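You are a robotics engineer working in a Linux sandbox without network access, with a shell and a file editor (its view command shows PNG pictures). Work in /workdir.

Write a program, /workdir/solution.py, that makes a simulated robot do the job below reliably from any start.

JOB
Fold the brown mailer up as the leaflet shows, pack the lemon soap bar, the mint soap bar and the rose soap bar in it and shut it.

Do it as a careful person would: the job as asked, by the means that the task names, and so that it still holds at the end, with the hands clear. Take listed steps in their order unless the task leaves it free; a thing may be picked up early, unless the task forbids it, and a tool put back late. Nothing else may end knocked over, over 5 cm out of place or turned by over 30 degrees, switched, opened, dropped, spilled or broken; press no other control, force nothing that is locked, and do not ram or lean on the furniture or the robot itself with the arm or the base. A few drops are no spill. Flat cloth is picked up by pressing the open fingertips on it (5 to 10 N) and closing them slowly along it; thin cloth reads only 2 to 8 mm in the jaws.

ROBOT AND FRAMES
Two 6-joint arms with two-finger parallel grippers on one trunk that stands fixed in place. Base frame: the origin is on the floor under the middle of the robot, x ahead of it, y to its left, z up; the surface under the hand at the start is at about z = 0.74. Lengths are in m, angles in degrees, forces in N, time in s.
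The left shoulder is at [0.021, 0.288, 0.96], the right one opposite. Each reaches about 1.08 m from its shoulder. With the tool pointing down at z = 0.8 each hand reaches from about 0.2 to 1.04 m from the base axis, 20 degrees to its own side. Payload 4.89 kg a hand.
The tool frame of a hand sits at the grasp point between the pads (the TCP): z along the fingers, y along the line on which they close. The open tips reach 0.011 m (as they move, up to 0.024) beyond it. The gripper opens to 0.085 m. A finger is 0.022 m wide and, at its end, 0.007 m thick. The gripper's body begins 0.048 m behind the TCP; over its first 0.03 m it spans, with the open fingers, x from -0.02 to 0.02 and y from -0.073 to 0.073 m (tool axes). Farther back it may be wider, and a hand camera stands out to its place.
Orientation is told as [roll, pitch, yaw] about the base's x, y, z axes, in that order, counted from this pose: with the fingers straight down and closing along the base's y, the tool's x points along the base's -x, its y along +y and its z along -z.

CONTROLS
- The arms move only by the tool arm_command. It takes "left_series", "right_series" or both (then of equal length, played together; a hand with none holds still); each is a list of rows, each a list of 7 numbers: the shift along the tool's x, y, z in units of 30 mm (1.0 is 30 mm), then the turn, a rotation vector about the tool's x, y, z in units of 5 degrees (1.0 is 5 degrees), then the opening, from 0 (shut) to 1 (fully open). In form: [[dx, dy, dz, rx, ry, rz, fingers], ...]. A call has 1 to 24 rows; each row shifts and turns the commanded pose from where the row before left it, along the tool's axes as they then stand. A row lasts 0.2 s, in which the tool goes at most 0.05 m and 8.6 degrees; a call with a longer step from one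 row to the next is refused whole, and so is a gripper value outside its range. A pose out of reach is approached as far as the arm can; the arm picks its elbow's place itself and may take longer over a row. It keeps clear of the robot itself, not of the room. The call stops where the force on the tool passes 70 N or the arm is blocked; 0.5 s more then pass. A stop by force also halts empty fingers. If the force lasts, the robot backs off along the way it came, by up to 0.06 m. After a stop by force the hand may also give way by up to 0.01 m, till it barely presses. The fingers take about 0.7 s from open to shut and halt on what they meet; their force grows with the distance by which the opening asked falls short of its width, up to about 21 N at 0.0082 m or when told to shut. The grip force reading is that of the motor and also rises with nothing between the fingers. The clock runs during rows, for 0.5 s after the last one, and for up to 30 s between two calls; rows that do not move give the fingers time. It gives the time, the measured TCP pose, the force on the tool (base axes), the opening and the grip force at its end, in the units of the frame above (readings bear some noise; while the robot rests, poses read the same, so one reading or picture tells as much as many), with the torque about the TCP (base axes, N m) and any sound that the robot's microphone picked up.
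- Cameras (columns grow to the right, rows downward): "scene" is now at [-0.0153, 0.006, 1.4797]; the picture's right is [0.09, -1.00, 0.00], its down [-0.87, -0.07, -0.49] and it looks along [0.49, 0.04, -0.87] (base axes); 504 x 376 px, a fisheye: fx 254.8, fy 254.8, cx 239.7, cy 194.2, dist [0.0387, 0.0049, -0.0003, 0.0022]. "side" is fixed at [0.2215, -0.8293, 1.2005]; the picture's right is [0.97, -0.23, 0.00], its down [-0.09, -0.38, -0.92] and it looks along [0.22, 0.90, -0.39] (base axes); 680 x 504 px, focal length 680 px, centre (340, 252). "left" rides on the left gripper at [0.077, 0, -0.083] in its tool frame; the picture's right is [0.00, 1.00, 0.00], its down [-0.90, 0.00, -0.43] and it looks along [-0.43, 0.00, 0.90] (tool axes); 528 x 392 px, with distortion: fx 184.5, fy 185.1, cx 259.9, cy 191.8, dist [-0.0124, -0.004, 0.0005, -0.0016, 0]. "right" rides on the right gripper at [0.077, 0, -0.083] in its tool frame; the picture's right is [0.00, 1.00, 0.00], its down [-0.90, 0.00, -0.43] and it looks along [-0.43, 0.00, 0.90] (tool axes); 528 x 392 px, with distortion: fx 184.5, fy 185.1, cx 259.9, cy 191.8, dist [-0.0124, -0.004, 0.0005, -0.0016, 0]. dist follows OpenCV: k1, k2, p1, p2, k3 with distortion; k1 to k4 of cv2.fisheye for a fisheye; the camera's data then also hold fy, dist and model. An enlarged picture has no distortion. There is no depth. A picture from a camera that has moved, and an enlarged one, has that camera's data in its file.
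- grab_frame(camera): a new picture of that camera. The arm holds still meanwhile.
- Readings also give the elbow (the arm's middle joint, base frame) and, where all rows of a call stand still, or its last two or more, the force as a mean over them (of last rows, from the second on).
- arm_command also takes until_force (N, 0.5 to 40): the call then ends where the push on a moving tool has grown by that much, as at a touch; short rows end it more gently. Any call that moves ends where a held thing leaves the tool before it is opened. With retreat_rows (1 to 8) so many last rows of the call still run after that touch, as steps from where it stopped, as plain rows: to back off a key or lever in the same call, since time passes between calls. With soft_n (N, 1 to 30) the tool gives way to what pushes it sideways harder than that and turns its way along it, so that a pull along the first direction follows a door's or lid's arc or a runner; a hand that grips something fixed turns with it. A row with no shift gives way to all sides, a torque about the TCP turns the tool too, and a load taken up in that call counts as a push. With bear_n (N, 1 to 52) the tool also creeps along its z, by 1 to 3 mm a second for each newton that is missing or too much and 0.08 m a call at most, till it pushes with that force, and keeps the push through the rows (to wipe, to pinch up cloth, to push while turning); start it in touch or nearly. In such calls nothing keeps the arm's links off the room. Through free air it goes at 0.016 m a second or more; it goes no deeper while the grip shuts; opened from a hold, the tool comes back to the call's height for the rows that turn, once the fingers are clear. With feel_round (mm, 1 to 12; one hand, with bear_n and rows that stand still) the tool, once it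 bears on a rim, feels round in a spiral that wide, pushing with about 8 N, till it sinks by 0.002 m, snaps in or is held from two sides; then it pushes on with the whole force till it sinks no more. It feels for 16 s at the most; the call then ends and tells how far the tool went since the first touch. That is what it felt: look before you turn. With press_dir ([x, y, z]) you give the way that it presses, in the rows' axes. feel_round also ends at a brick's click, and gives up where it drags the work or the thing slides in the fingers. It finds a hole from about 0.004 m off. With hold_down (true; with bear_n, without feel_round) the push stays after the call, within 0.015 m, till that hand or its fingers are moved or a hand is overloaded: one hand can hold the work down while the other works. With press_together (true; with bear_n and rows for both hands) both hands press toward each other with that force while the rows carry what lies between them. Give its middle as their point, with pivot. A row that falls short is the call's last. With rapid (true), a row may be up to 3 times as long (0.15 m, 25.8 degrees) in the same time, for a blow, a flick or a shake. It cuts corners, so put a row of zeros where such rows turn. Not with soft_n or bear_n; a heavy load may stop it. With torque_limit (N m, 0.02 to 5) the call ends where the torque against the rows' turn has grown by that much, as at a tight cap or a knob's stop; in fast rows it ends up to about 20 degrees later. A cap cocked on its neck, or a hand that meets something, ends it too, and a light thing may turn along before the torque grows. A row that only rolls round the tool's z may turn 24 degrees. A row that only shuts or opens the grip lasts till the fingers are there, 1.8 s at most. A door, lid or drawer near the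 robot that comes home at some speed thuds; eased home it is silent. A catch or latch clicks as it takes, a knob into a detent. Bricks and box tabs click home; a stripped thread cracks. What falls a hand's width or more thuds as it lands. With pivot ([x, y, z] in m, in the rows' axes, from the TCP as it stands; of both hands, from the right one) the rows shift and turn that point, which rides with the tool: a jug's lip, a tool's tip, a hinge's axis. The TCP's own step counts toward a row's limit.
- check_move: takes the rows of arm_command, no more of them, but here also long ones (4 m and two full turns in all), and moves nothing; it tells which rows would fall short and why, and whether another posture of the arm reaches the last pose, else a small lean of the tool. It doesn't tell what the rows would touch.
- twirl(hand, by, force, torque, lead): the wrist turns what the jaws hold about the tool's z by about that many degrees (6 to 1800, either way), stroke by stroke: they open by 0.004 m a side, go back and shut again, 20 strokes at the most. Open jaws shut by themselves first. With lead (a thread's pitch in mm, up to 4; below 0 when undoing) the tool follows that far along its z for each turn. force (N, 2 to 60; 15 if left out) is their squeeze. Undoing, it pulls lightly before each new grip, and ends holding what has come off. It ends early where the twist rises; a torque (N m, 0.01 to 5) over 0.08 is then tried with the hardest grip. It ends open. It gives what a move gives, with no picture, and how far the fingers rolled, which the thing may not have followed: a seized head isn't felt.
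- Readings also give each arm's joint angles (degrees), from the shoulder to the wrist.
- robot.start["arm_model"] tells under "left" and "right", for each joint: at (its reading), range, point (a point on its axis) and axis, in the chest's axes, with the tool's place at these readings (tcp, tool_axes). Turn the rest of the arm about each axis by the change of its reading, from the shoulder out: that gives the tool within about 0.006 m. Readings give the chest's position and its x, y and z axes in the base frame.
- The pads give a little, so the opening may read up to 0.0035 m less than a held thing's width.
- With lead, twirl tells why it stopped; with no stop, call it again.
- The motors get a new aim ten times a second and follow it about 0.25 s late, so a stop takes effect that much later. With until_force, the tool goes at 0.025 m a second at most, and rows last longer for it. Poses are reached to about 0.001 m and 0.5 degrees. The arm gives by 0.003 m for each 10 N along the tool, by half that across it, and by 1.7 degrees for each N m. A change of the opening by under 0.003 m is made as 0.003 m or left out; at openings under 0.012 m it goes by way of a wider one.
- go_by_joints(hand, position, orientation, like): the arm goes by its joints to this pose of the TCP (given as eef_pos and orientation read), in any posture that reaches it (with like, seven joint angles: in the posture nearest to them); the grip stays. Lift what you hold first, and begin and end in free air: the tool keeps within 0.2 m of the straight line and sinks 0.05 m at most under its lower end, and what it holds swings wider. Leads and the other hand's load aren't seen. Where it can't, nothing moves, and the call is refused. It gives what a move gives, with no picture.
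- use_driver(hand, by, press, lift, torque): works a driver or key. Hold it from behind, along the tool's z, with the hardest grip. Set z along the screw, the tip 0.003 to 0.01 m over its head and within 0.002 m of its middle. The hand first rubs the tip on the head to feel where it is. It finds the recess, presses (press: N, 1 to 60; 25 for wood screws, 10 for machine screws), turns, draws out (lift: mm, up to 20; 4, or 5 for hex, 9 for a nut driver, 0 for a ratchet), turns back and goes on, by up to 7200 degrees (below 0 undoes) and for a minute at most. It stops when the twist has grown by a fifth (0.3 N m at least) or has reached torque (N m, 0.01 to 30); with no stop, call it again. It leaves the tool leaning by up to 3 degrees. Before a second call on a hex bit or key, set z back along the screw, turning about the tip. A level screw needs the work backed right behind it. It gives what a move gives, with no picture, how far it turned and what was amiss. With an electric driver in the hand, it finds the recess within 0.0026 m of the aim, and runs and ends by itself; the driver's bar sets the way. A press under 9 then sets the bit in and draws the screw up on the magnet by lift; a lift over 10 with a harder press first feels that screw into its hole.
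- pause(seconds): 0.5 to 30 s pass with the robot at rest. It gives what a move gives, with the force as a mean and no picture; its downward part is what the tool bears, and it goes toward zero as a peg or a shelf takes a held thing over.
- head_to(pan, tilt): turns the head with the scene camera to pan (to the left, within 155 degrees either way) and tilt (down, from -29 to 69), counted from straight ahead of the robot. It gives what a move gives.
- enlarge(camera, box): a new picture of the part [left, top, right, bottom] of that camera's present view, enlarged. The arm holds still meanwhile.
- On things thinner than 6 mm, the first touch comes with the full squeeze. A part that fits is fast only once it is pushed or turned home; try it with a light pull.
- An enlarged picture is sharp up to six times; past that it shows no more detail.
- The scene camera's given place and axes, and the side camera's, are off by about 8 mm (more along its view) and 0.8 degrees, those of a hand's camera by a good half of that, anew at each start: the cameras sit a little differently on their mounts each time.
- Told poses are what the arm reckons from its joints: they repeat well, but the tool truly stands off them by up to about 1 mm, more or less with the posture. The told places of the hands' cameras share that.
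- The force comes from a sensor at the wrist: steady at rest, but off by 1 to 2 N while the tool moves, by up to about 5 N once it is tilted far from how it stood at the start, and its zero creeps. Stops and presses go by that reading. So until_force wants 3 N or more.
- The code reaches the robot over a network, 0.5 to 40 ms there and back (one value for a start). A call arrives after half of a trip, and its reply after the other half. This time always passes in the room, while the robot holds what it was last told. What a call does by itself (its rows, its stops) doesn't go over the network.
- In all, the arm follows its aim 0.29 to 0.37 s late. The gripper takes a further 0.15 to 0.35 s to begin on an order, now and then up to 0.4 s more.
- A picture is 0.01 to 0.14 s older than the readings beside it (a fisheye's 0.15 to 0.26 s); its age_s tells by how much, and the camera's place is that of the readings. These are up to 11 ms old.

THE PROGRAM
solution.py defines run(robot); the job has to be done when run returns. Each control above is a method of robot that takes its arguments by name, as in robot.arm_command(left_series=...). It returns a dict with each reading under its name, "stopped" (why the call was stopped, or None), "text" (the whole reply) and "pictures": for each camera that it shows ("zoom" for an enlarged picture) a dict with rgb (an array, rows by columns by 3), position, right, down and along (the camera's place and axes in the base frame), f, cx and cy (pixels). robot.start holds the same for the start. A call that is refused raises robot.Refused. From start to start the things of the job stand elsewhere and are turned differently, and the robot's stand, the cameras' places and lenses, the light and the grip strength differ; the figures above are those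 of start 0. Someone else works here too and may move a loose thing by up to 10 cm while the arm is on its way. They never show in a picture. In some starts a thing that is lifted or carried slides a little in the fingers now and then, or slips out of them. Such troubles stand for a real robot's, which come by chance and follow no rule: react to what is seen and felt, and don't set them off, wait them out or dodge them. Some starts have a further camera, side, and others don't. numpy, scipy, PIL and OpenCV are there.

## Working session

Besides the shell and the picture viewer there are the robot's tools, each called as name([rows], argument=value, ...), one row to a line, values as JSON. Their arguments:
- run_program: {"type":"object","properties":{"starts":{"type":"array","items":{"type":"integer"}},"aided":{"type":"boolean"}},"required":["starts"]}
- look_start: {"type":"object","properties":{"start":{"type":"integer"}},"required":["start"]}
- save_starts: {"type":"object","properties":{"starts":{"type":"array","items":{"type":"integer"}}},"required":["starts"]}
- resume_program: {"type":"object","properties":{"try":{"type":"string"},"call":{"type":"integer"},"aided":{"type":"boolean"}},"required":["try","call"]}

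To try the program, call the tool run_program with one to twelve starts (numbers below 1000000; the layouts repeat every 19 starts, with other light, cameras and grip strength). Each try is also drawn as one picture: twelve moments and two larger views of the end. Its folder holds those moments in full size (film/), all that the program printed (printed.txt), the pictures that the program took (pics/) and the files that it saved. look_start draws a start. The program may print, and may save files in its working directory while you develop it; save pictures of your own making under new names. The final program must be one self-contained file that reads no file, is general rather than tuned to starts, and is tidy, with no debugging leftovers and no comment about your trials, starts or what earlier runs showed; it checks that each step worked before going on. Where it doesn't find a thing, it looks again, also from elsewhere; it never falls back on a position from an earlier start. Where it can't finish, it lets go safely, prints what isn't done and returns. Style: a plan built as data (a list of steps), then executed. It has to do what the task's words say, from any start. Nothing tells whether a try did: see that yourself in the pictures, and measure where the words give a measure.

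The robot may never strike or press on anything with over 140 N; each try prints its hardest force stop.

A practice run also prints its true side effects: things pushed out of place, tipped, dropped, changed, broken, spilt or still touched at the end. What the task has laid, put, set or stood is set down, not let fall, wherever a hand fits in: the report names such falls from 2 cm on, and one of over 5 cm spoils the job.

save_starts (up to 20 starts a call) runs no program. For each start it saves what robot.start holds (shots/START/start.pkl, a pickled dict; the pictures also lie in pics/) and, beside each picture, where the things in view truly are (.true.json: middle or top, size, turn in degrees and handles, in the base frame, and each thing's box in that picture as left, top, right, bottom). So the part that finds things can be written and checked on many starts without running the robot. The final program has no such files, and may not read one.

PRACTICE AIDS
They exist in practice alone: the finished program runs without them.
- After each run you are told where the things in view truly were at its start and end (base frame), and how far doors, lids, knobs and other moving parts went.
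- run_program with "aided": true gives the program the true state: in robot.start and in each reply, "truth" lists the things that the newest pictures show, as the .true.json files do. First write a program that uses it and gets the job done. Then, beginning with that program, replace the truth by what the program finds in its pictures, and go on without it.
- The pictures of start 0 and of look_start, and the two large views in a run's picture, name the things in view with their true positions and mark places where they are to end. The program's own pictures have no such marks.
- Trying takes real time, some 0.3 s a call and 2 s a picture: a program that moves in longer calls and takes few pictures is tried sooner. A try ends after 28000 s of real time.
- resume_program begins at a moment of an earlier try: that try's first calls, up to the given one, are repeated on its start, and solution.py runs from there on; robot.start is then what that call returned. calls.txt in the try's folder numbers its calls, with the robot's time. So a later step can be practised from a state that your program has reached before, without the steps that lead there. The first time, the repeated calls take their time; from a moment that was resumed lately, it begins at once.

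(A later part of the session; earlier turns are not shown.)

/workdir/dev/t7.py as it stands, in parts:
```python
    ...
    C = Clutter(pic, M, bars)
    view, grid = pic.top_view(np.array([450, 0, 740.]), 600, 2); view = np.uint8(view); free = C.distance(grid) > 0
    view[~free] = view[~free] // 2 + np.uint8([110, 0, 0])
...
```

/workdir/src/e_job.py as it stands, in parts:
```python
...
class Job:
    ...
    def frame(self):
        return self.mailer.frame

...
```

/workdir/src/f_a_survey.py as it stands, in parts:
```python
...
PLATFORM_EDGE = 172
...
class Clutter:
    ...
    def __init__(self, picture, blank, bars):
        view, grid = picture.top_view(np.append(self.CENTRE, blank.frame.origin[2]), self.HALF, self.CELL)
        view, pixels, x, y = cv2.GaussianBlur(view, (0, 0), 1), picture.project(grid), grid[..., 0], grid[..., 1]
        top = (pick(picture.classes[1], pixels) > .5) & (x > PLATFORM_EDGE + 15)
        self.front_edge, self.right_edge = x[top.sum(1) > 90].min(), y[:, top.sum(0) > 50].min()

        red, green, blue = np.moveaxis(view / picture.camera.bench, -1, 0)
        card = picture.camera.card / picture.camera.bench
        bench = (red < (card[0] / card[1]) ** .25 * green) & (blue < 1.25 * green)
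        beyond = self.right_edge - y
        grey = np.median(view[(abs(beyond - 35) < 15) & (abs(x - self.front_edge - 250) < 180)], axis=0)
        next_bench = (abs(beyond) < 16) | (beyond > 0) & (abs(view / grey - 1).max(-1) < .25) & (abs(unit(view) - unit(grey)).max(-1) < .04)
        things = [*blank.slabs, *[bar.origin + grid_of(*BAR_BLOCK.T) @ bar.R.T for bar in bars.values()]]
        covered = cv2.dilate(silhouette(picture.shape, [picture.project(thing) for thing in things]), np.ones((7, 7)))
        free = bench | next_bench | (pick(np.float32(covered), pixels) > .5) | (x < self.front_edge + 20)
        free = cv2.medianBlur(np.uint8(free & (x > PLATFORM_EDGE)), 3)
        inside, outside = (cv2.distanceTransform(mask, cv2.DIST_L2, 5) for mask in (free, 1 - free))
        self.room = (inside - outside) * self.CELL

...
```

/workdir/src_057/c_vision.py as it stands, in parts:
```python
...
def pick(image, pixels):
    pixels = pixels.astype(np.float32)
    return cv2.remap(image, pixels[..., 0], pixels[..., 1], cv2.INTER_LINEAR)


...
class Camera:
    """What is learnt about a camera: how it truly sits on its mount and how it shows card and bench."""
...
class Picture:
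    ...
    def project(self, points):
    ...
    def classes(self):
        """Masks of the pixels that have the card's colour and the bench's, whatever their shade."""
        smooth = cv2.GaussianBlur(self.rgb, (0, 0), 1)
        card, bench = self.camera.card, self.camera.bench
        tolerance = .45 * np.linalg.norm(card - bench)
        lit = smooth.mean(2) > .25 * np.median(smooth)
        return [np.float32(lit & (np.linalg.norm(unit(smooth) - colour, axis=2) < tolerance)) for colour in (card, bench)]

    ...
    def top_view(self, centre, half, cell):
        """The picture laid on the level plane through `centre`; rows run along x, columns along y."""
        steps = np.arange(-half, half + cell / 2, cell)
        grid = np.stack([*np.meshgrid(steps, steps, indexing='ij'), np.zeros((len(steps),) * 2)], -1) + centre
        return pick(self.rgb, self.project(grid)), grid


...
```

```bash
cd /workdir; cat src/g_fold.py src/h_pack.py src/i_shut.py src/j_plan.py
```

```text
# ---------------------------------------------------------------- walls and ears
# Keys are (u, v, w, width, spin, lean_u, lean_v) for the right hand. Card springs back to about 0.6 of the angle
# that it was held at, so each crease is bent well past its aim and kept there for a while.

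CREASING_TIME = 12

BESIDE_FRONT = Hold([(40, 40, 150, 0, 0, 25, 15), (-18, 28, 35, 0, 0, 25, 15)], (-18, 28, CARD, 0, 0, 25, 15), 10.7)
ON_LID = Hold([(150, 70, 120, 0, 0, 15, -5), (20, 132, 40, 0, 0, 28, -14)], (20, 132, CARD, 0, 0, 28, -14), 9.7)
ON_SIDE = Hold([(192, 0, 110, 56, 90, 5, 0), (192, 0, 35, 56, 90, 5, 0)], (192, 0, CARD, 56, 90, 5, 0), 9.7)
ON_BASE = Hold([(110, -20, 170, 0, 37, 8, -4), (43, -10, 92, 0, 37, 14, -7), (30, -4, 40, 0, 37, 14, -7)],
               (21, 1, CARD, 0, 37, 14, -7), 6.7)

BACK_EAR = [(175, 36, 60, 85, 90, 10, -4), (163, 38, 24, 85, 90, 13, -7), (138, 38, 18, 85, 90, 18, -8),
            (138, 18, 22, 66, 90, 18, -12), (132, 8, 26, 42, 90, 13, -18), (122, 9, 29, 28, 90, 7, -21),
            (110, 9, 32, 26, 90, 5, -21), (96, 10, 32, 26, 90, 5, -21), (90, 11, 31, 24, 85, 6, -21),
            (85, 20, 22, 0, 58, 10, -20), (74, 23, 14, 0, 45, 10, -19), (63, 30, 13, 0, 45, 8, -20)]
FRONT_EAR = [(142, -100, 66, 0, 45, 8, 8), (137, -98, 18, 0, 45, 10, 8), (136, -64, 17, 0, 45, 14, 8),
             (130, -48, 16, 0, 45, 16, 8), (119, -35, 16, 0, 45, 18, 8), (104, -26, 15, 0, 45, 20, 9),
             (88, -23, 15, 0, 45, 21, 10), (74, -22, 15, 0, 45, 20, 11), (61, -26, 15, 0, 45, 18, 12)]


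def both(name, angle):
    return {part(side, name): angle for side in HAND}


def on_face(angle, along):
    """A point on the outer face of a panel bent up by an angle: how far out from the crease, and how high."""
    c, s = cos_sin(angle)
    return along * c + CARD / 2 * s, along * s + CARD / 2 * (1 - c)


def in_front(u, out, w, lean):
    """The key that puts the shut fingers' near edge that far out from the front wall's crease."""
    c, s = cos_sin(lean)
    return u, -51.7 - out - 11 * c, w - 11 * s, 0, 0, 0, -lean


def behind(u, out, w, lean, crease=51.7):
    """The same for the creases toward the lid."""
    c, s = cos_sin(lean)
    return u, crease + out + 7 * c, w - 7 * s, 0, 90, 0, lean


def lift_edge(job, side, key, length):
    """Raise the edge of a flat panel by pushing against it, which leaves it bent enough to get under."""
    def go(points):
        job.go(side, [key(out, w + level) for out, w in points])

    level, radius = job.feel_level(side, key(length - 12, CARD)), length - 4
    go([(length + 6, w) for w in (12, 6, 2, 0, -.6)] + [(length + gap, -.6) for gap in (5, 3, 1, -1, -4)])
    go([(radius, w) for w in (.5, 2.5, 5)])
    radius -= np.clip((11 - abs(job.force(side)[1])) / 2.5, -2, 3)
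    go([radius * cos_sin(angle) for angle in (6, 13, 21, 29, 36)])
    go([(radius + 1) * cos_sin(26), (radius + 3) * cos_sin(16), (length + 4, 12), (length + 4, 3.5)])


def fold_front_wall(job):
    length, side = 61.5, 1 if job.frame.point(0, -130)[1] > 0 else -1

    def key(out, w, lean=-4):
        return in_front(28, out, w, lean)

    def under(angle):
        c, s = cos_sin(angle)
        return key(length * c + CARD / 2 * s - np.interp(angle, [45, 70], [2, 0]),
                   max(3, length * s - np.interp(angle, [55, 90], [7, 14])))

    over = [key(*on_face(angle, 48), lean) for angle, lean in ((105, 0), (120, 3), (135, 8), (146, 10), (156, 10))]
    job.hold(-side, BESIDE_FRONT)
    job.go(side, [(140, -100, 200, 0, 0, 0, 4), key(length - 12, 100)])
    lift_edge(job, side, key, length)
    job.go(side, [under(angle) for angle in (9, 18, 28, 40, 52, 64, 77, 90)] + over)
    job.arms.wait(CREASING_TIME)
    job.go(side, over[-2::-1] + [key(*on_face(90, 48), 3), key(*on_face(72, 48), 3), key(35, 60, 0), key(40, 110, 0),
                                 (150, -60, 170, 0, 10, 0, 0)])
    job.release(-side, BESIDE_FRONT)


def raise_back(job, side):
    """Stand the tuck flap up, pinch it and draw lid and back wall up by it."""
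    length, crease = 57, 214.2

    def key(out, w):
        return behind(-10, out, w, -8, crease)

    def far_pad(out, w, width):
        return -10, crease + out - width / 2, w, width, 90, 0, 0

    def pull(angle, width=0):
        out, w = 162.5 * cos_sin(angle)
        return -10, 51.7 + out, w + 33, width, 90, 0, 0

    edge = {angle: length * cos_sin(angle) for angle in (10, 20, 32, 45, 58, 70, 78)}
    job.hold(-side, ON_LID)
    job.go(side, [(170, 150, 130, 0, 70, 0, 0), (110, 260, 110, 0, 90, 0, -8), key(length - 12, 70)])
    lift_edge(job, side, key, length)
    job.go(side, [key(length + 4, 30)] + [far_pad(length + 5, 36, 70)] * 2 + [far_pad(length + 5, 12, 70), far_pad(length + 4, 4.5, 70)]
           + [far_pad(edge[angle][0] - 1, max(4.5, edge[angle][1] - 7), 70) for angle in (10, 20, 32, 45, 58)]
           + [far_pad(edge[70][0], 42, 50), far_pad(edge[78][0], 36, 25)] + [far_pad(0, 33, 0)] * 3)
    if not 1.2 < job.arms.measured(side).width < 8:
        raise Trouble('the tuck flap is not between the fingers')
    job.release(-side, ON_LID)
    job.hold(-side, ON_SIDE, look=False)
    job.go(side, [pull(angle) for angle in (3, *range(10, 131, 10), 136)])
    job.arms.wait(4)
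    job.go(side, [pull(angle) for angle in (125, 115, 105, 95, 85, 77)] + [pull(77, 30)] * 3
           + [raised(pull(77, 30), 60), (200, 60, 260, 0, 30, 0, 0)])
    job.release(-side, ON_SIDE)


def crease_back_wall(job, side):
    over = [behind(-10, *on_face(angle, 48), lean)
            for angle, lean in ((66, 38), (80, 36), (92, 32), (106, 24), (122, 15), (136, 8), (146, 5), (157, 5))]
    job.hold(-side, ON_SIDE)
    job.go(side, [(210, 100, 250, 0, 60, 0, 0), (60, 175, 240, 0, 90, 0, 0), (-10, 180, 150, 0, 90, 0, 15),
                  (-10, 140, 60, 0, 90, 0, 25)] + over[:2])
    job.go(side, over[2:])
    job.arms.wait(CREASING_TIME)
    job.go(side, over[-2:0:-1] + [(-10, 125, 60, 0, 90, 0, 20), (10, 150, 80, 0, 90, 0, 5), (200, 150, 110, 0, 90, 0, 0),
                                  (230, 100, 200, 0, 60, 0, 0)])
    job.release(-side, ON_SIDE)


def fold_back_ear(job, side):
    job.hold(-side, ON_BASE)
    job.go(side, [(215, 20, 130, 40, 70, 0, 0)] + BACK_EAR[:3])
    job.go(side, BACK_EAR[3:5], step=8)
    job.go(side, BACK_EAR[5:9], step=10)
    job.go(side, BACK_EAR[9:])
    job.arms.wait(CREASING_TIME)
    job.go(side, [BACK_EAR[-2], (88, 21, 14, 0, 45, 14, -17), (102, 20, 16, 0, 48, 14, -16), (122, 8, 20, 0, 45, 12, -12),
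                  (155, -10, 40, 0, 45, 8, -4), (175, -25, 80, 0, 45, 6, 2), (230, -25, 150, 0, 30, 0, 0)])
    job.release(-side, ON_BASE)


def fold_front_ear(job, side):
    job.hold(-side, ON_BASE)
    job.go(side, [(190, -85, 130, 0, 45, 5, 8)] + FRONT_EAR[:7])
    job.go(side, FRONT_EAR[7:])
    job.arms.wait(CREASING_TIME)
    job.go(side, FRONT_EAR[-2:-5:-1] + [(125, -15, 20, 0, 45, 16, 4), (155, -10, 50, 0, 30, 10, 0), (200, -20, 150, 0, 0, 5, 0)])
    job.release(-side, ON_BASE)


def square_walls(job, side):
    """Push the front and back walls upright again: folding the ears leans them out."""
    job.hold(-side, ON_BASE)
    job.go(side, [(150, -100, 130, 0, 0, 0, 0), in_front(60, 40, 90, 0), in_front(60, 40, 50, 0)]
           + [in_front(60, *on_face(angle, 52), 6) for angle in (70, 80, 88, 93)])
    job.go(side, [in_front(60, *on_face(80, 52), 6), in_front(60, 25, 55, 0), in_front(60, 25, 100, 0), (190, -40, 120, 0, 45, 0, 0)])
    job.go(side, [(205, 40, 110, 0, 90, 0, 0), (205, 190, 110, 0, 90, 0, 10), (100, 200, 75, 0, 90, 0, 25), (40, 170, 60, 0, 90, 0, 35)]
           + [behind(40, *on_face(angle, 54), lean) for angle, lean in ((52, 44), (65, 40), (78, 34), (87, 32), (93, 32))])
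    job.go(side, [behind(40, *on_face(80, 54), 32), (40, 125, 60, 0, 90, 0, 20), (60, 150, 80, 0, 90, 0, 5),
                  (205, 150, 110, 0, 90, 0, 0), (230, 100, 200, 0, 60, 0, 0)])
    job.release(-side, ON_BASE)


def raise_side_wall(job, side):
    """Curl the far edge of the side up, then carry it over until the outer wall stands."""
    def go(points, lean):
        job.go(side, [(u + 7, -12, w + level, 0, 0, lean, 0) for u, w in points])

    job.go(side, [(217, -12, 130, 0, 0, -6, 0)])
    level = job.feel_level(side, (217, -12, CARD + .7, 0, 0, -6, 0))
    go([(233.5, 12), (233.5, 6), (233.5, 2.5), (233, .7), (232, .1), (230.5, .1), (227.5, .1), (225.5, .1), (224, .1)], -6)
    go([(224, 1.5), (224, 3), (223.6, 6), (222.2, 12), (219, 22), (213, 33), (205, 44), (197, 52), (187, 59)], -6)
    go([(202, 48), (215, 38), (228, 28), (236, 20)], -6)
    go([(236, 4)], 8)
    job.go(side, [(u + 7, -12, w, 0, 0, np.interp(u, [88, 110, 133, 154], [0, 4, 4, 8]), 0) for u, w in (
        (223, 5), (217, 12), (210, 21), (200, 33), (187, 48), (172, 63), (154, 76), (133, 86), (110, 92), (88, 95), (66, 96), (47, 92))])


def roll_side_wall(job, side):
    """With the jaws astride of the side, roll the inner wall in, squeeze, and press down till its tab clicks home."""
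    def astride(inner, outer, w, tilt=1.):
        return (inner + outer) / 2, 33 * tilt - 12, w, outer - inner, 0, 0, -36 * tilt

    job.go(side, [astride(*key) for key in ((54, 75, 92, 0), (54, 95, 92, 0), (54, 112, 92, 0), (54, 112, 92, 0), (49, 110, 78, .2),
                                            (48, 108, 66, .4), (50, 104, 56, .6), (53, 98, 48, .8))], step=10)
    job.go(side, [astride(62, 97, 39), astride(70, 97, 33)], step=10)
    # The box must be free to line itself up between the jaws.
    job.go(-side, [raised(ON_BASE.spot, 7)])
    job.go(side, [astride(75, 97, 29), astride(78, 97, 27)] + [astride(82, 97, 25)] * 2 + [astride(86.2, 93.2, 24)] * 3)
    clicks = job.arms.clicks
    for w in (12, 8, 4, 0, -4, -8):
        latched = job.arms.clicks > clicks
        job.go(side, [astride(86.2, 93.2, w)] * 2, step=3)
        if latched:
            break
    else:
        job.go(-side, [raised(ON_BASE.spot, -ON_BASE.depth)], step=4)
    job.go(side, [astride(86.2, 93.2, 14)] + [astride(79, 100, 16)] * 3
           + [astride(79, 100, 50, .6), astride(79, 100, 90, 0), (110, -12, 130, 20, 0, 0, 0), (200, -20, 180, 0, 0, 0, 0)])


def fold_side(job, side):
    job.hold(-side, ON_BASE)
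    raise_side_wall(job, side)
    roll_side_wall(job, side)
    job.release(-side, ON_BASE)


# ---------------------------------------------------------------- packing

OVER_WALLS = 86


def routes_to_mailer(job, side, grasp, start):
    """Ways round the standing lid to the mailer's side."""
    def at(u, v, yaw):
        return Frame(*job.frame.point(side * u, v), yaw)

    u, v, _ = job.frame.local(start.origin)
    square = place_of(job.frame)[2]
    for lane, w, yaw in grid_of([abs(u), 180, 220, 260], [36, OVER_WALLS, SAFE_HEIGHT], [start.yaw, square, square - 80, square + 80]):
        if max(abs(yaw - start.yaw), abs(yaw - square)) < 140:
            stops = [(start, w), (at(lane, v, yaw), w), (at(np.clip(lane, 180, 260), min(v, -25), yaw), w)]
            if grasp == PACKING_GRASP:
                yield stops + [(at(165, -15, square), max(w, OVER_WALLS))]
            else:
                yield stops + [(at(195, -25, yaw), w), (at(195, -25, yaw), 25)]


def pack_bar(job, name, slot):
    """Lay a bar in the left (-1), middle (0) or right (1) third of the mailer."""
    def inside(u, w, width):
        return job.frame.pose(u, 4, w, width, lean_v=PACKING_GRASP.lean)

    job.look()
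    routes = partial(routes_to_mailer, job)
    carry = take_bar(job, name, routes)
    if carry.grasp != PACKING_GRASP:
        set_down(job, name, carry)
        carry = take_bar(job, name, routes, [PACKING_GRASP])

    # The hand is too wide to reach the outer places: those bars are set down near the middle and pushed across.
    side, u, squeezed, loose = carry.side, 26 * slot, BAR_WIDTH + SQUEEZED, BAR_WIDTH + LOOSE
    job.arms.move({side: [inside(u, OVER_WALLS, squeezed)]}, carrying=True)
    job.arms.move({side: [inside(u, 8.5 if slot else 14, squeezed)]}, guard=5, carrying=True)
    w = job.frame.local(job.arms.measured(side).tip)[2]
    if w > 22:
        beside = Frame(*job.frame.point(195 * side, -25), job.frame.yaw)
        job.arms.move({side: [inside(u, 100, squeezed), grip_pose(PACKING_GRASP, beside, 100)]}, carrying=True)
        set_down(job, name, carry._replace(stops=[(beside, 100)]))
        raise Trouble(f'the {name} bar does not go down into the mailer')
    job.arms.move({side: [inside(u, w, loose)] * 4 + [inside(u, 34, loose)]})
    if slot:
        job.arms.move({side: [inside(10 * slot, 34, 25)] + [inside(-10 * slot, 34, 0)] * 2
                       + [inside(u * slot, 12.5, 0) for u in (-10, -2, 6, 14, 19, 22)] + [inside(16 * slot, 14, 0), inside(16 * slot, 40, 0)]})
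    job.arms.move({side: [inside(10 * side, 110, 30)]})
    picture = job.grab(HAND[side])
    job.go(side, [(200, -30, 200, 0)])
    bar = bar_in(picture, name, job.frame.point(0, 0, CARD + BAR_HEIGHT), 80)
    if not bar or abs(job.frame.local(bar.origin)[0] - 52 * slot) > 12:
        raise Trouble(f'the {name} bar does not lie in its place')


# ---------------------------------------------------------------- wings, tuck flap and lid

ON_WALL = Hold([(180, -40, 170, 0, 45, 8, 0), (112, -22, 110, 0, 90, 15, 0), (102, -22, 88, 0, 90, 15, 0)],
               (97, -22, 65.5, 0, 90, 15, 0), 8)
LID_HINGE, LID_LENGTH = np.array([52.7, 64.15]), 99.7


def pad_offset(angle):
    """How far behind a bent panel a fingertip must aim for its pad to touch it."""
    return np.interp(angle, [0, 45, 80, 100], [12.5, 8, 7, 0])


def fold_wing(job, side):
    """One finger sweeps the wing round while the other backs the lid."""
    def key(angle, along=38, backing=None):
        c, s = cos_sin(angle)
        u, v = 87.8 + along * c + CARD / 2 * s, 53 - along * s + CARD / 2 * c + pad_offset(angle)
        width = 47 if backing is None else backing - v
        return u, v + width / 2, 108, width, -90, 60, 0

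    u, v, *rest = key(0)
    job.hold(-side, ON_WALL)
    job.go(side, [(200, 0, 190, 47, 0, 10, 0), (190, 60, 190, 47, -90, 35, 0), (165, v + 12, 135, *rest[1:]), (u, v + 10, *rest)])
    for keys in ([key(angle) for angle in (0, 15, 30, 45, 60, 75, 90, 100)], [key(112, 40, 58), key(124, 40, 56)],
                 [key(135, 40, 55)] + [key(150, 40, 55)] * 3):
        job.go(side, keys, step=10)
    job.arms.wait(CREASING_TIME)
    job.go(side, [key(130, 40, 57), key(112, 40, 59), key(100), key(85), key(70), (150, 50, 125, *rest[1:]),
                  (190, 40, 190, 30, -60, 30, 0), (200, -20, 180, 0, 0, 10, 0)])
    job.release(-side, ON_WALL)


def along_lid(start, angle, distance, out=0.):
    """From a point (v, w), a distance along a panel tipped forward by an angle, and `out` from its outer face's side."""
    c, s = cos_sin(angle)
    return start + distance * np.array([-s, c]) + out * np.array([c, s])


def on_flap(lid, flap, along, out=0.):
    return along_lid(along_lid(LID_HINGE, lid, LID_LENGTH), lid + flap, along, out)


def crease_flap(job, side):
    def clamp(lid, flap, width, along=20):
        return -20, *on_flap(lid, flap, along), width, 90, 0, -(lid + flap)

    job.hold(-side, ON_WALL)
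    job.go(side, [(190, 0, 230, 45, 60, 0, 0), (120, 50, 250, 45, 90, 0, 0), clamp(0, 0, 45, 85), clamp(0, 0, 45, 40),
                  clamp(0, 0, 40), clamp(0, 0, 15)] + [clamp(0, 0, 0)] * 3)
    if not 1.2 < job.arms.measured(side).width < 8:
        raise Trouble('the tuck flap is not between the fingers')
    job.go(side, [clamp(*angles, 0) for angles in ((-3, 12), (-6, 25), (-9, 38), (-13, 52), (-17, 66), (-21, 79))], step=14)
    job.arms.wait(10)
    job.go(side, [clamp(*angles, 0) for angles in ((-14, 68), (-7, 56), (-2, 45))], step=14)
    job.go(side, [clamp(-2, 45, 30)] * 3 + [clamp(-2, 45, 30, 80), (160, 0, 260, 20, 60, 0, -15)])
    job.release(-side, ON_WALL)


def shut_lid(job, side):
    """With the jaws astride of the lid's front corner, hold the flap in and bring the lid down; then press it home."""
    def corner(lid, flap, along, lean=0., gap=0., width=None):
        across = cos_sin(lean)
        front = on_flap(lid, flap, along, CARD / 2) + across * pad_offset(lid + flap - lean)
        width = width or ((on_flap(lid, flap, 0) - front) @ cos_sin(lid) + CARD / 2) / (across @ cos_sin(lid)) + gap
        return 15, *(front + across * width / 2), width, 90, 0, -lean

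    def press(lid, width=56, lean=14, depth=0):
        return 15, *(along_lid(LID_HINGE, lid, 70, CARD / 2 - depth) - cos_sin(lean) * width / 2), width, 90, 0, -lean

    def closing(lid):
        return corner(lid, 119, np.interp(lid, [9, 65], [42, 30]), .3 * lid)

    job.hold(-side, ON_WALL)
    first = corner(-8, 35, 48, width=56)
    job.go(side, [(170, 0, 262, 45, 60, 0, 0), (15, first[1], 262, 56, 90, 0, 0), first])
    job.go(side, [corner(*angles, 48, width=56) for angles in ((-2, 45), (4, 54), (8, 63), (10, 75), (10, 83), (10, 90))], step=10)
    job.go(side, [corner(9, 101, 45, gap=3), corner(9, 112, 42, 3), corner(9, 119, 42, 3)], step=6)
    job.go(side, [closing(lid) for lid in (15, 21, 28, 35, 42, 49, 55)], step=10)
    job.go(side, [closing(lid) for lid in (58, 60, 63, 65)] + [corner(69, 114, 25, 20), corner(73, 109, 21, 20, gap=2)], step=4)
    job.go(side, [press(lid, width, lean) for lid, width, lean in np.linspace((76, 41, 18), (81, 56, 14), 6) for _ in range(2)], step=3)
    job.go(side, [press(85), press(90)] + [press(90, depth=3)] * 3, step=6)
    job.arms.wait(1 if job.force(side)[2] > 9 else CREASING_TIME)
    job.go(side, [press(88), press(80), press(60)], step=10)
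    job.go(side, [(60, -40, 200, 56, 70, 0, 0), (200, -30, 200, 20, 20, 0, 0)])
    job.release(-side, ON_WALL)


# ---------------------------------------------------------------- the plan

ATTEMPTS = 4

# `creases` are the angles that the step leaves, its aim first; `views` are hand pictures that help to check them.
Step = namedtuple('Step', 'name action arguments creases views', defaults=((), None, ()))


def build_plan():
    over_front_ear = (130, 90, 170, 0, 0, 0, 0)
    beside_box = (200, 0, 130, 0, 90, 0, 0)
    plan = [
        Step('find the blank and the bars', survey),
        Step('make room round the blank', make_room),
        Step('fold the front wall up', fold_front_wall, (), {FRONT: 88, **both('front ear', -18)}),
        Step('raise the back wall and the lid', raise_back, (-1,), {BACK: 76, LID: 3}),
        Step('crease the back wall', crease_back_wall, (-1,), {BACK: 88, LID: 1, **both('back ear', -12)}),
    ]
    for side in (-1, 1):
        plan += [
            Step(f'fold the {HAND[side]} back ear in', fold_back_ear, (side,), {part(side, 'back ear'): 87, BACK: 82}),
            Step(f'fold the {HAND[side]} front ear in', fold_front_ear, (side,), {part(side, 'front ear'): 97, FRONT: 79},
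                 [(side, over_front_ear)]),
        ]
    plan.append(Step('square the front and back walls', square_walls, (1,), {BACK: 89, FRONT: 89}))
    for side in (1, -1):
        creases = {part(side, name): 90 for name in ('outer wall', 'wall top', 'inner wall', 'front ear', 'back ear')}
        plan.append(Step(f'fold the {HAND[side]} side wall up and roll it in', fold_side, (side,), creases))
    for name, slot in (('lemon', -1), ('mint', 1), ('rose', 0)):
        plan.append(Step(f'pack the {name} soap bar', pack_bar, (name, slot)))
    for side in (1, -1):
        plan.append(Step(f'fold the {HAND[side]} lid wing in', fold_wing, (side,), {part(side, 'lid wing'): 88}))
    return plan + [
        Step('crease the tuck flap', crease_flap, (-1,), {FLAP: 37}),
        Step('shut the lid', shut_lid, (-1,), {LID: 90, FLAP: 90}, [(-1, beside_box)]),
    ]


def carry_out(job, step):
    """Do a step and check it, trying again where it fails; returns whether it is done."""
    for _ in range(ATTEMPTS):
        try:
            step.action(job, *step.arguments)
            job.park()
            if step.creases:
                job.confirm(step.creases, step.views)
            return True
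        except (Trouble, job.robot.Refused) as trouble:
            print(f'Trouble while trying to {step.name}: {trouble}')
            job.recover()
    return False


def run(robot):
    job, plan = Job(robot), build_plan()
    for index, step in enumerate(plan):
        if not carry_out(job, step):
            print('Not done: ' + '; '.join(step.name for step in plan[index:]) + '.')
            return
    print('The mailer is folded, packed and shut.')
```

```bash
cd /workdir; cat > dev/t8.py <<'E'
import pickle, glob, sys, time
for f in sorted(glob.glob('/workdir/src/[a-f]_*.py')): exec(open(f).read())
from PIL import Image
def load(f):
    p = pickle.load(open(f, 'rb')); cam = Camera(p['camera']); vars(cam).update(p['cams'][p['camera']]); return Picture(cam, p), p
ims = []
for d in sys.argv[1:]:
    S = pickle.load(open(d + '/s01.pkl', 'rb')); pic, p = load(d + '/v029.pkl'); vars(pic.camera).update(S['cams']['scene'])
    view, grid = pic.top_view(np.array([450, 0, 740.]), 600, 2); view = np.uint8(view)
    top = pick(pic.classes[1], pic.project(grid)) > .5
    v2 = view.copy(); v2[top] = v2[top] // 2 + np.uint8([0, 110, 0])
    ims.append(np.hstack([view[::-1, ::-1][70:470], v2[::-1, ::-1][70:470]]))
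Image.fromarray(np.vstack(ims)).save('pics/r.png')
E
python3 dev/t8.py runs/057_start{1,4,10}
```

```text
(no output)
```

View /workdir/pics/r.png

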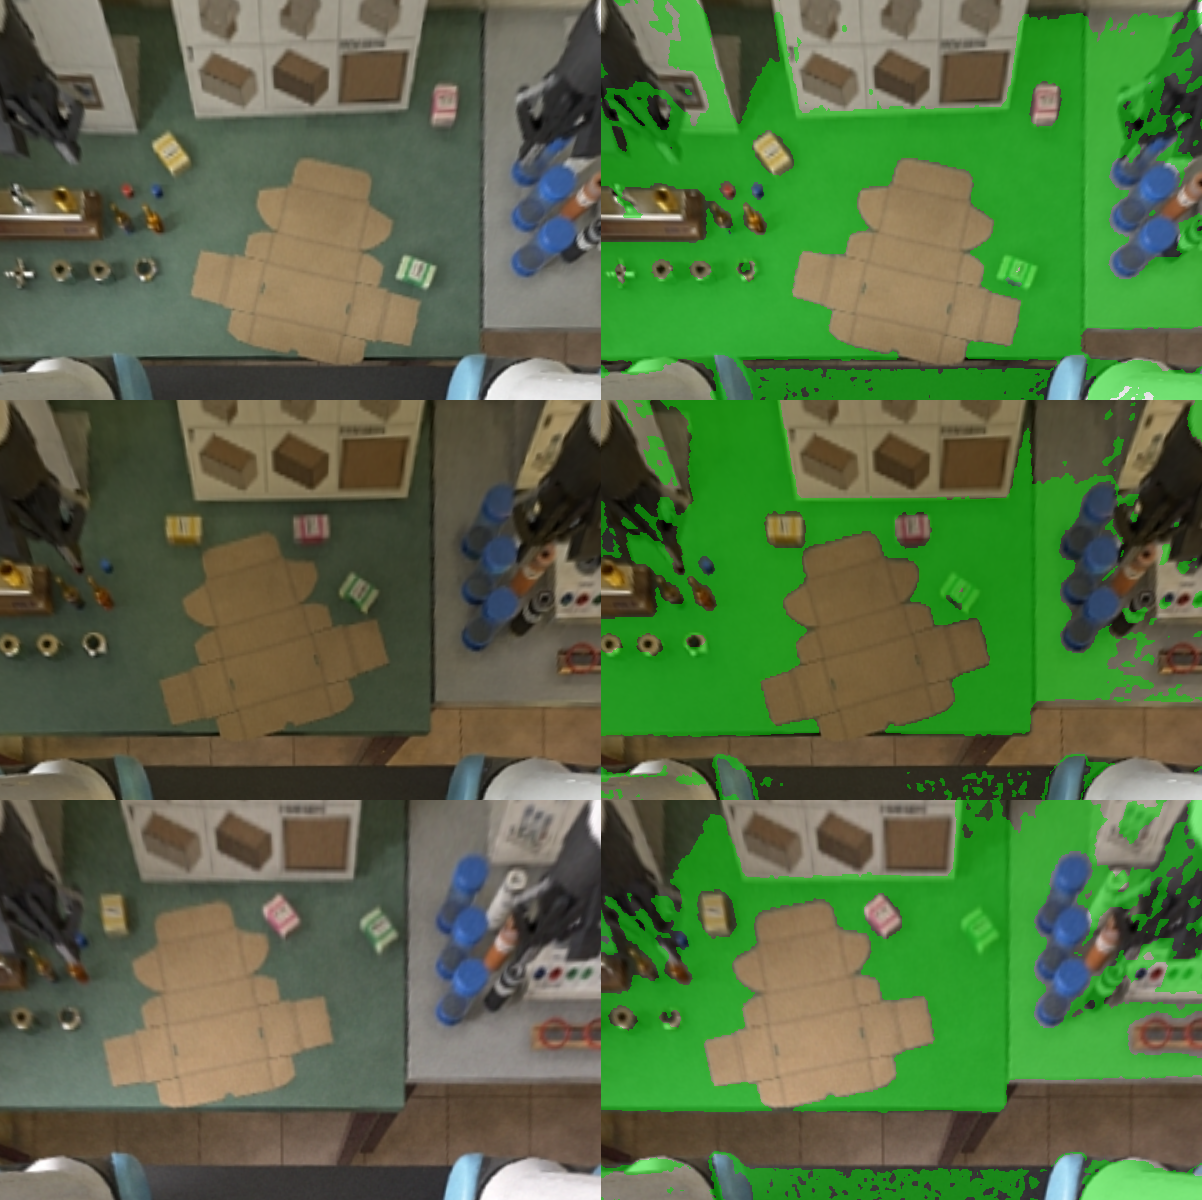

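```bash
cd /workdir; python3 - <<'E'
s=open('src/f_a_survey.py').read()
old=s[s.index("        top = (pick(picture.classes[1]"):s.index("        beyond = self.right_edge - y")]
new='''        red, green, blue = np.moveaxis(view / picture.camera.bench, -1, 0)
        card = picture.camera.card / picture.camera.bench
        bench = (red < (card[0] / card[1]) ** .25 * green) & (blue < 1.25 * green)
        top = bench & (pick(picture.classes[1], pixels) > .5) & (x > PLATFORM_EDGE + 15)
        self.front_edge = x[top.sum(1) > 70].min()
        ends = (top[abs(x[:, 0] - self.front_edge - 250) < 230].mean(0) < .15) & (y[0] < blank.frame.origin[1] - 150)
        self.right_edge = y[0, ends].max(initial=y.min() + 60)

'''
s=s.replace(old,new)
open('src/f_a_survey.py','w').write(s)
E
sed -i 's/    view, grid = pic.top_view(np.array(\[450, 0, 740.\]), 600, 2); view = np.uint8(view); free = C.distance/    print(C.front_edge, C.right_edge)\n&/' dev/t7.py
python3 dev/t7.py runs/057_start{1,4,6,10,13,18}
```

```text
194.0 -364.0
246.0 -264.0
198.0 -364.0
294.0 -212.0
198.0 -260.0
198.0 -264.0
```

View /workdir/pics/r.png

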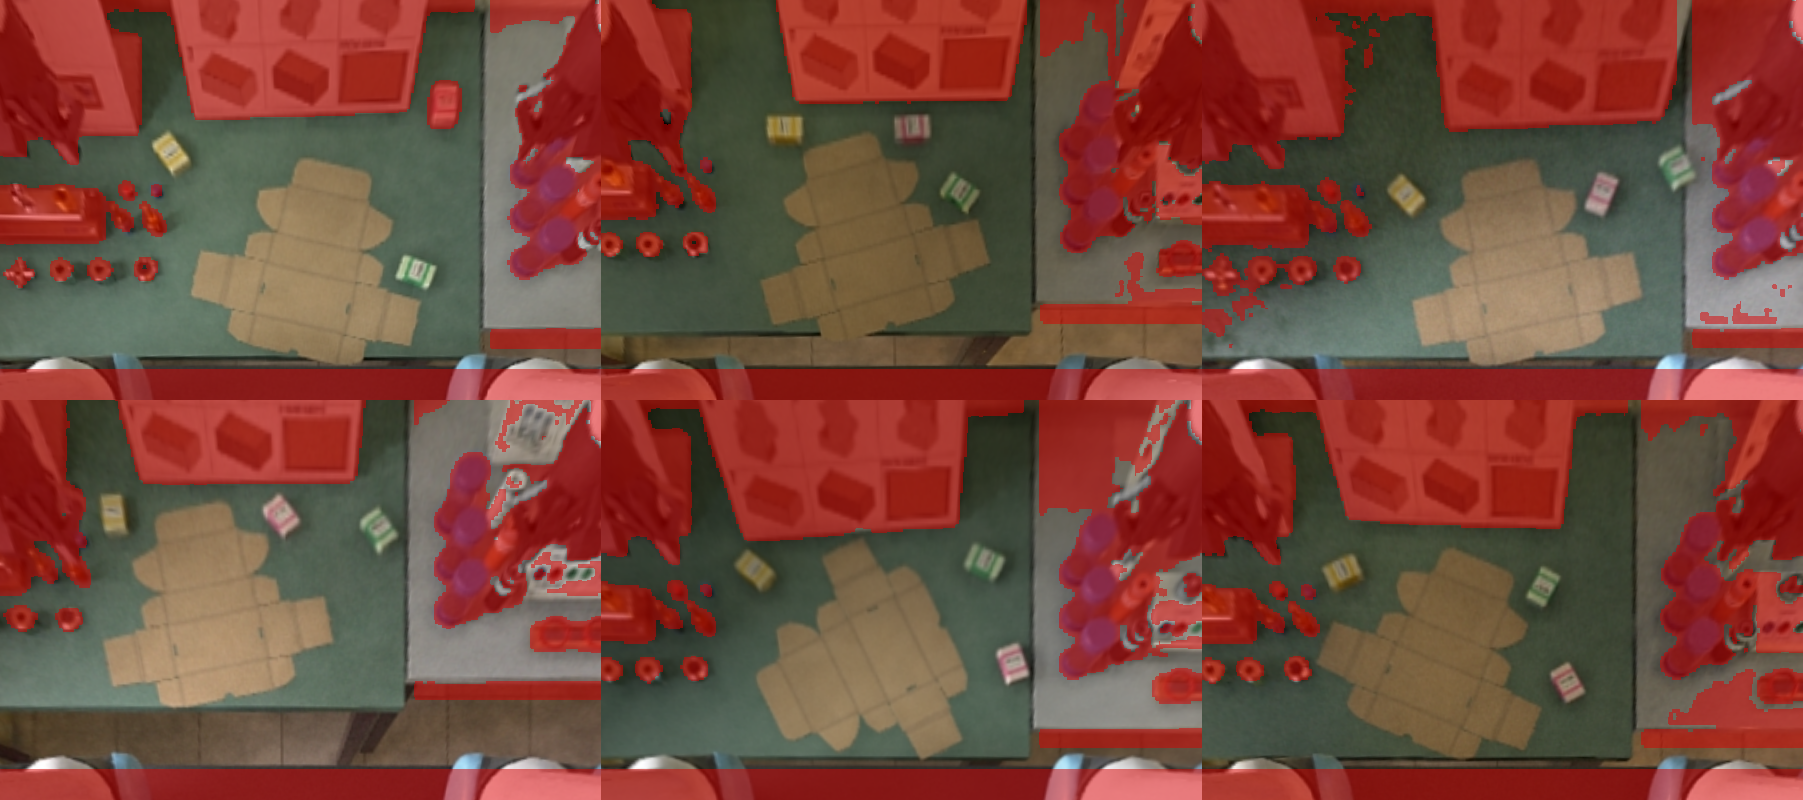

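```bash
cd /workdir; sed -i 's/(x < self.front_edge + 20)/(x < self.front_edge + 20 + 55 * (beyond > 0))/' src/f_a_survey.py; time python3 dev/t3.py $(seq 0 18)
```

```text
 0 e190 [353. -44. -95.] 1449 -> [350. -50. -85.] (c0 r444 dy214) 56 2s | l:w36 t252 m:w36 t4 r:w36 t0 0s
 1 e194 [ 311.  -13. -103.] 34280 [mint [ 24. -24.] (42.0, -10) t17] -> [360.  20. -90.] (c0 r412 dy150) 53 3s | l:w86 t1237 r:w36 t16 m:w36 t2 0s
 2 e194 [354.  -3. -71.] 16186 -> [340. -30. -85.] (c0 r396 dy162) 17 2s |
      pack at [-234.  215.] yaw -25 w260: t2676 own 0 gap 84 pose 27 ball 0
     l:w36 t106(68.0, 0) m:w36 t8 r:w36 t16 1s
 3 e274 [ 451. -130.  -89.] 1534 -> [ 450. -110.  -90.] (c0 r514 dy297) 0 2s | l:w36 t0 m:w36 t0 r:w36 t267 0s
 4 e246 [363.  50. -75.] 17242 -> [390.  80. -85.] (c0 r453 dy170) 106 2s | l:w86 t7 m:w36 t0 r:w86 t382 0s
 5 e198 [362.  20. -64.] 42495 -> [340. -20. -85.] (c0 r402 dy171) 156 2s | l:w36 t8 m:w36 t0 r:w36 t1 0s
 6 e198 [309. -52. -78.] 22001 -> [340. -30. -85.] (c0 r415 dy190) 73 2s | l:w36 t22 m:w86 t635 r:w36 t8 0s
 7 e242 [367. -56. -86.] 2971 -> [390. -50. -85.] (c0 r461 dy214) 0 2s | l:w36 t0 m:w36 t0 r:w36 t0 0s
 8 e334 [ 479.   46. -100.] 133 1s | l:w36 t0 m:w86 t118 r:w86 t420 0s
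 9 e286 [ 486.    8. -115.] 19 1s | l:w36 t0 m:w36 t424 r:w36 t190 0s
10 e290 [423. 160. -78.] 2362 -> [430. 150. -85.] (c0 r539 dy170) 399 2s | l:w86 t282 m:w36 t0 r:w36 t0 0s
11 e242 [ 441.  -25. -116.] 2151 -> [ 420.  -40. -105.] (c0 r492 dy334) 19 1s | l:w36 t142 m:w36 t0 r:w36 t0 0s
12 e238 [383. -44. -75.] 240 1s | l:w36 t1 m:w36 t0 r:w36 t0 0s
13 e198 [410.  16.  27.] 5546 -> [409. -30.  -4.] (c0 r421 dy154) 18302 -> [393.  20. -34.] (c0 r464 dy244) 109464 -> [360.  22. -65.] (c0 r467 dy236) 44004 [rose [108.   0.] (42.0, -10) t0] -> [340.  20. -95.] (c0 r438 dy127) 170 5s | l:w36 t0 m:w36 t8 r:w36 t8 0s
14 e242 [379.  20. -67.] 19835 -> [380.  60. -85.] (c0 r442 dy170) 53 2s | l:w86 t930 m:w36 t0 r:w36 t6 0s
15 e190 [302.  54. -85.] 30147 -> [340.  50. -95.] (c0 r453 dy127) 579 2s | l:w86 t32 m:w36 t884 r:w36 t2 0s
16 e242 [382.  53. -71.] 9379 -> [400.  50. -80.] (c0 r466 dy189) 0 2s | l:w86 t39 m:w36 t0 r:w36 t0 0s
17 e334 [537.  42. -98.] 277 -> [ 520.   40. -100.] (c0 r503 dy384) 0 2s | l:w36 t0 m:w36 t0 r:w36 t0 0s
18 e194 [ 337.  144. -113.] 15164 [mint [ 48. -36.] (42.0, -10) t0] [rose [ 72. -48.] (42.0, -10) t0] -> [ 350.   70. -100.] (c0 r455 dy145) 89 4s | l:w36 t7 m:w36 t9 r:w36 t14 0s
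real	0m53.217s
user	0m48.793s
sys	0m4.276s
```

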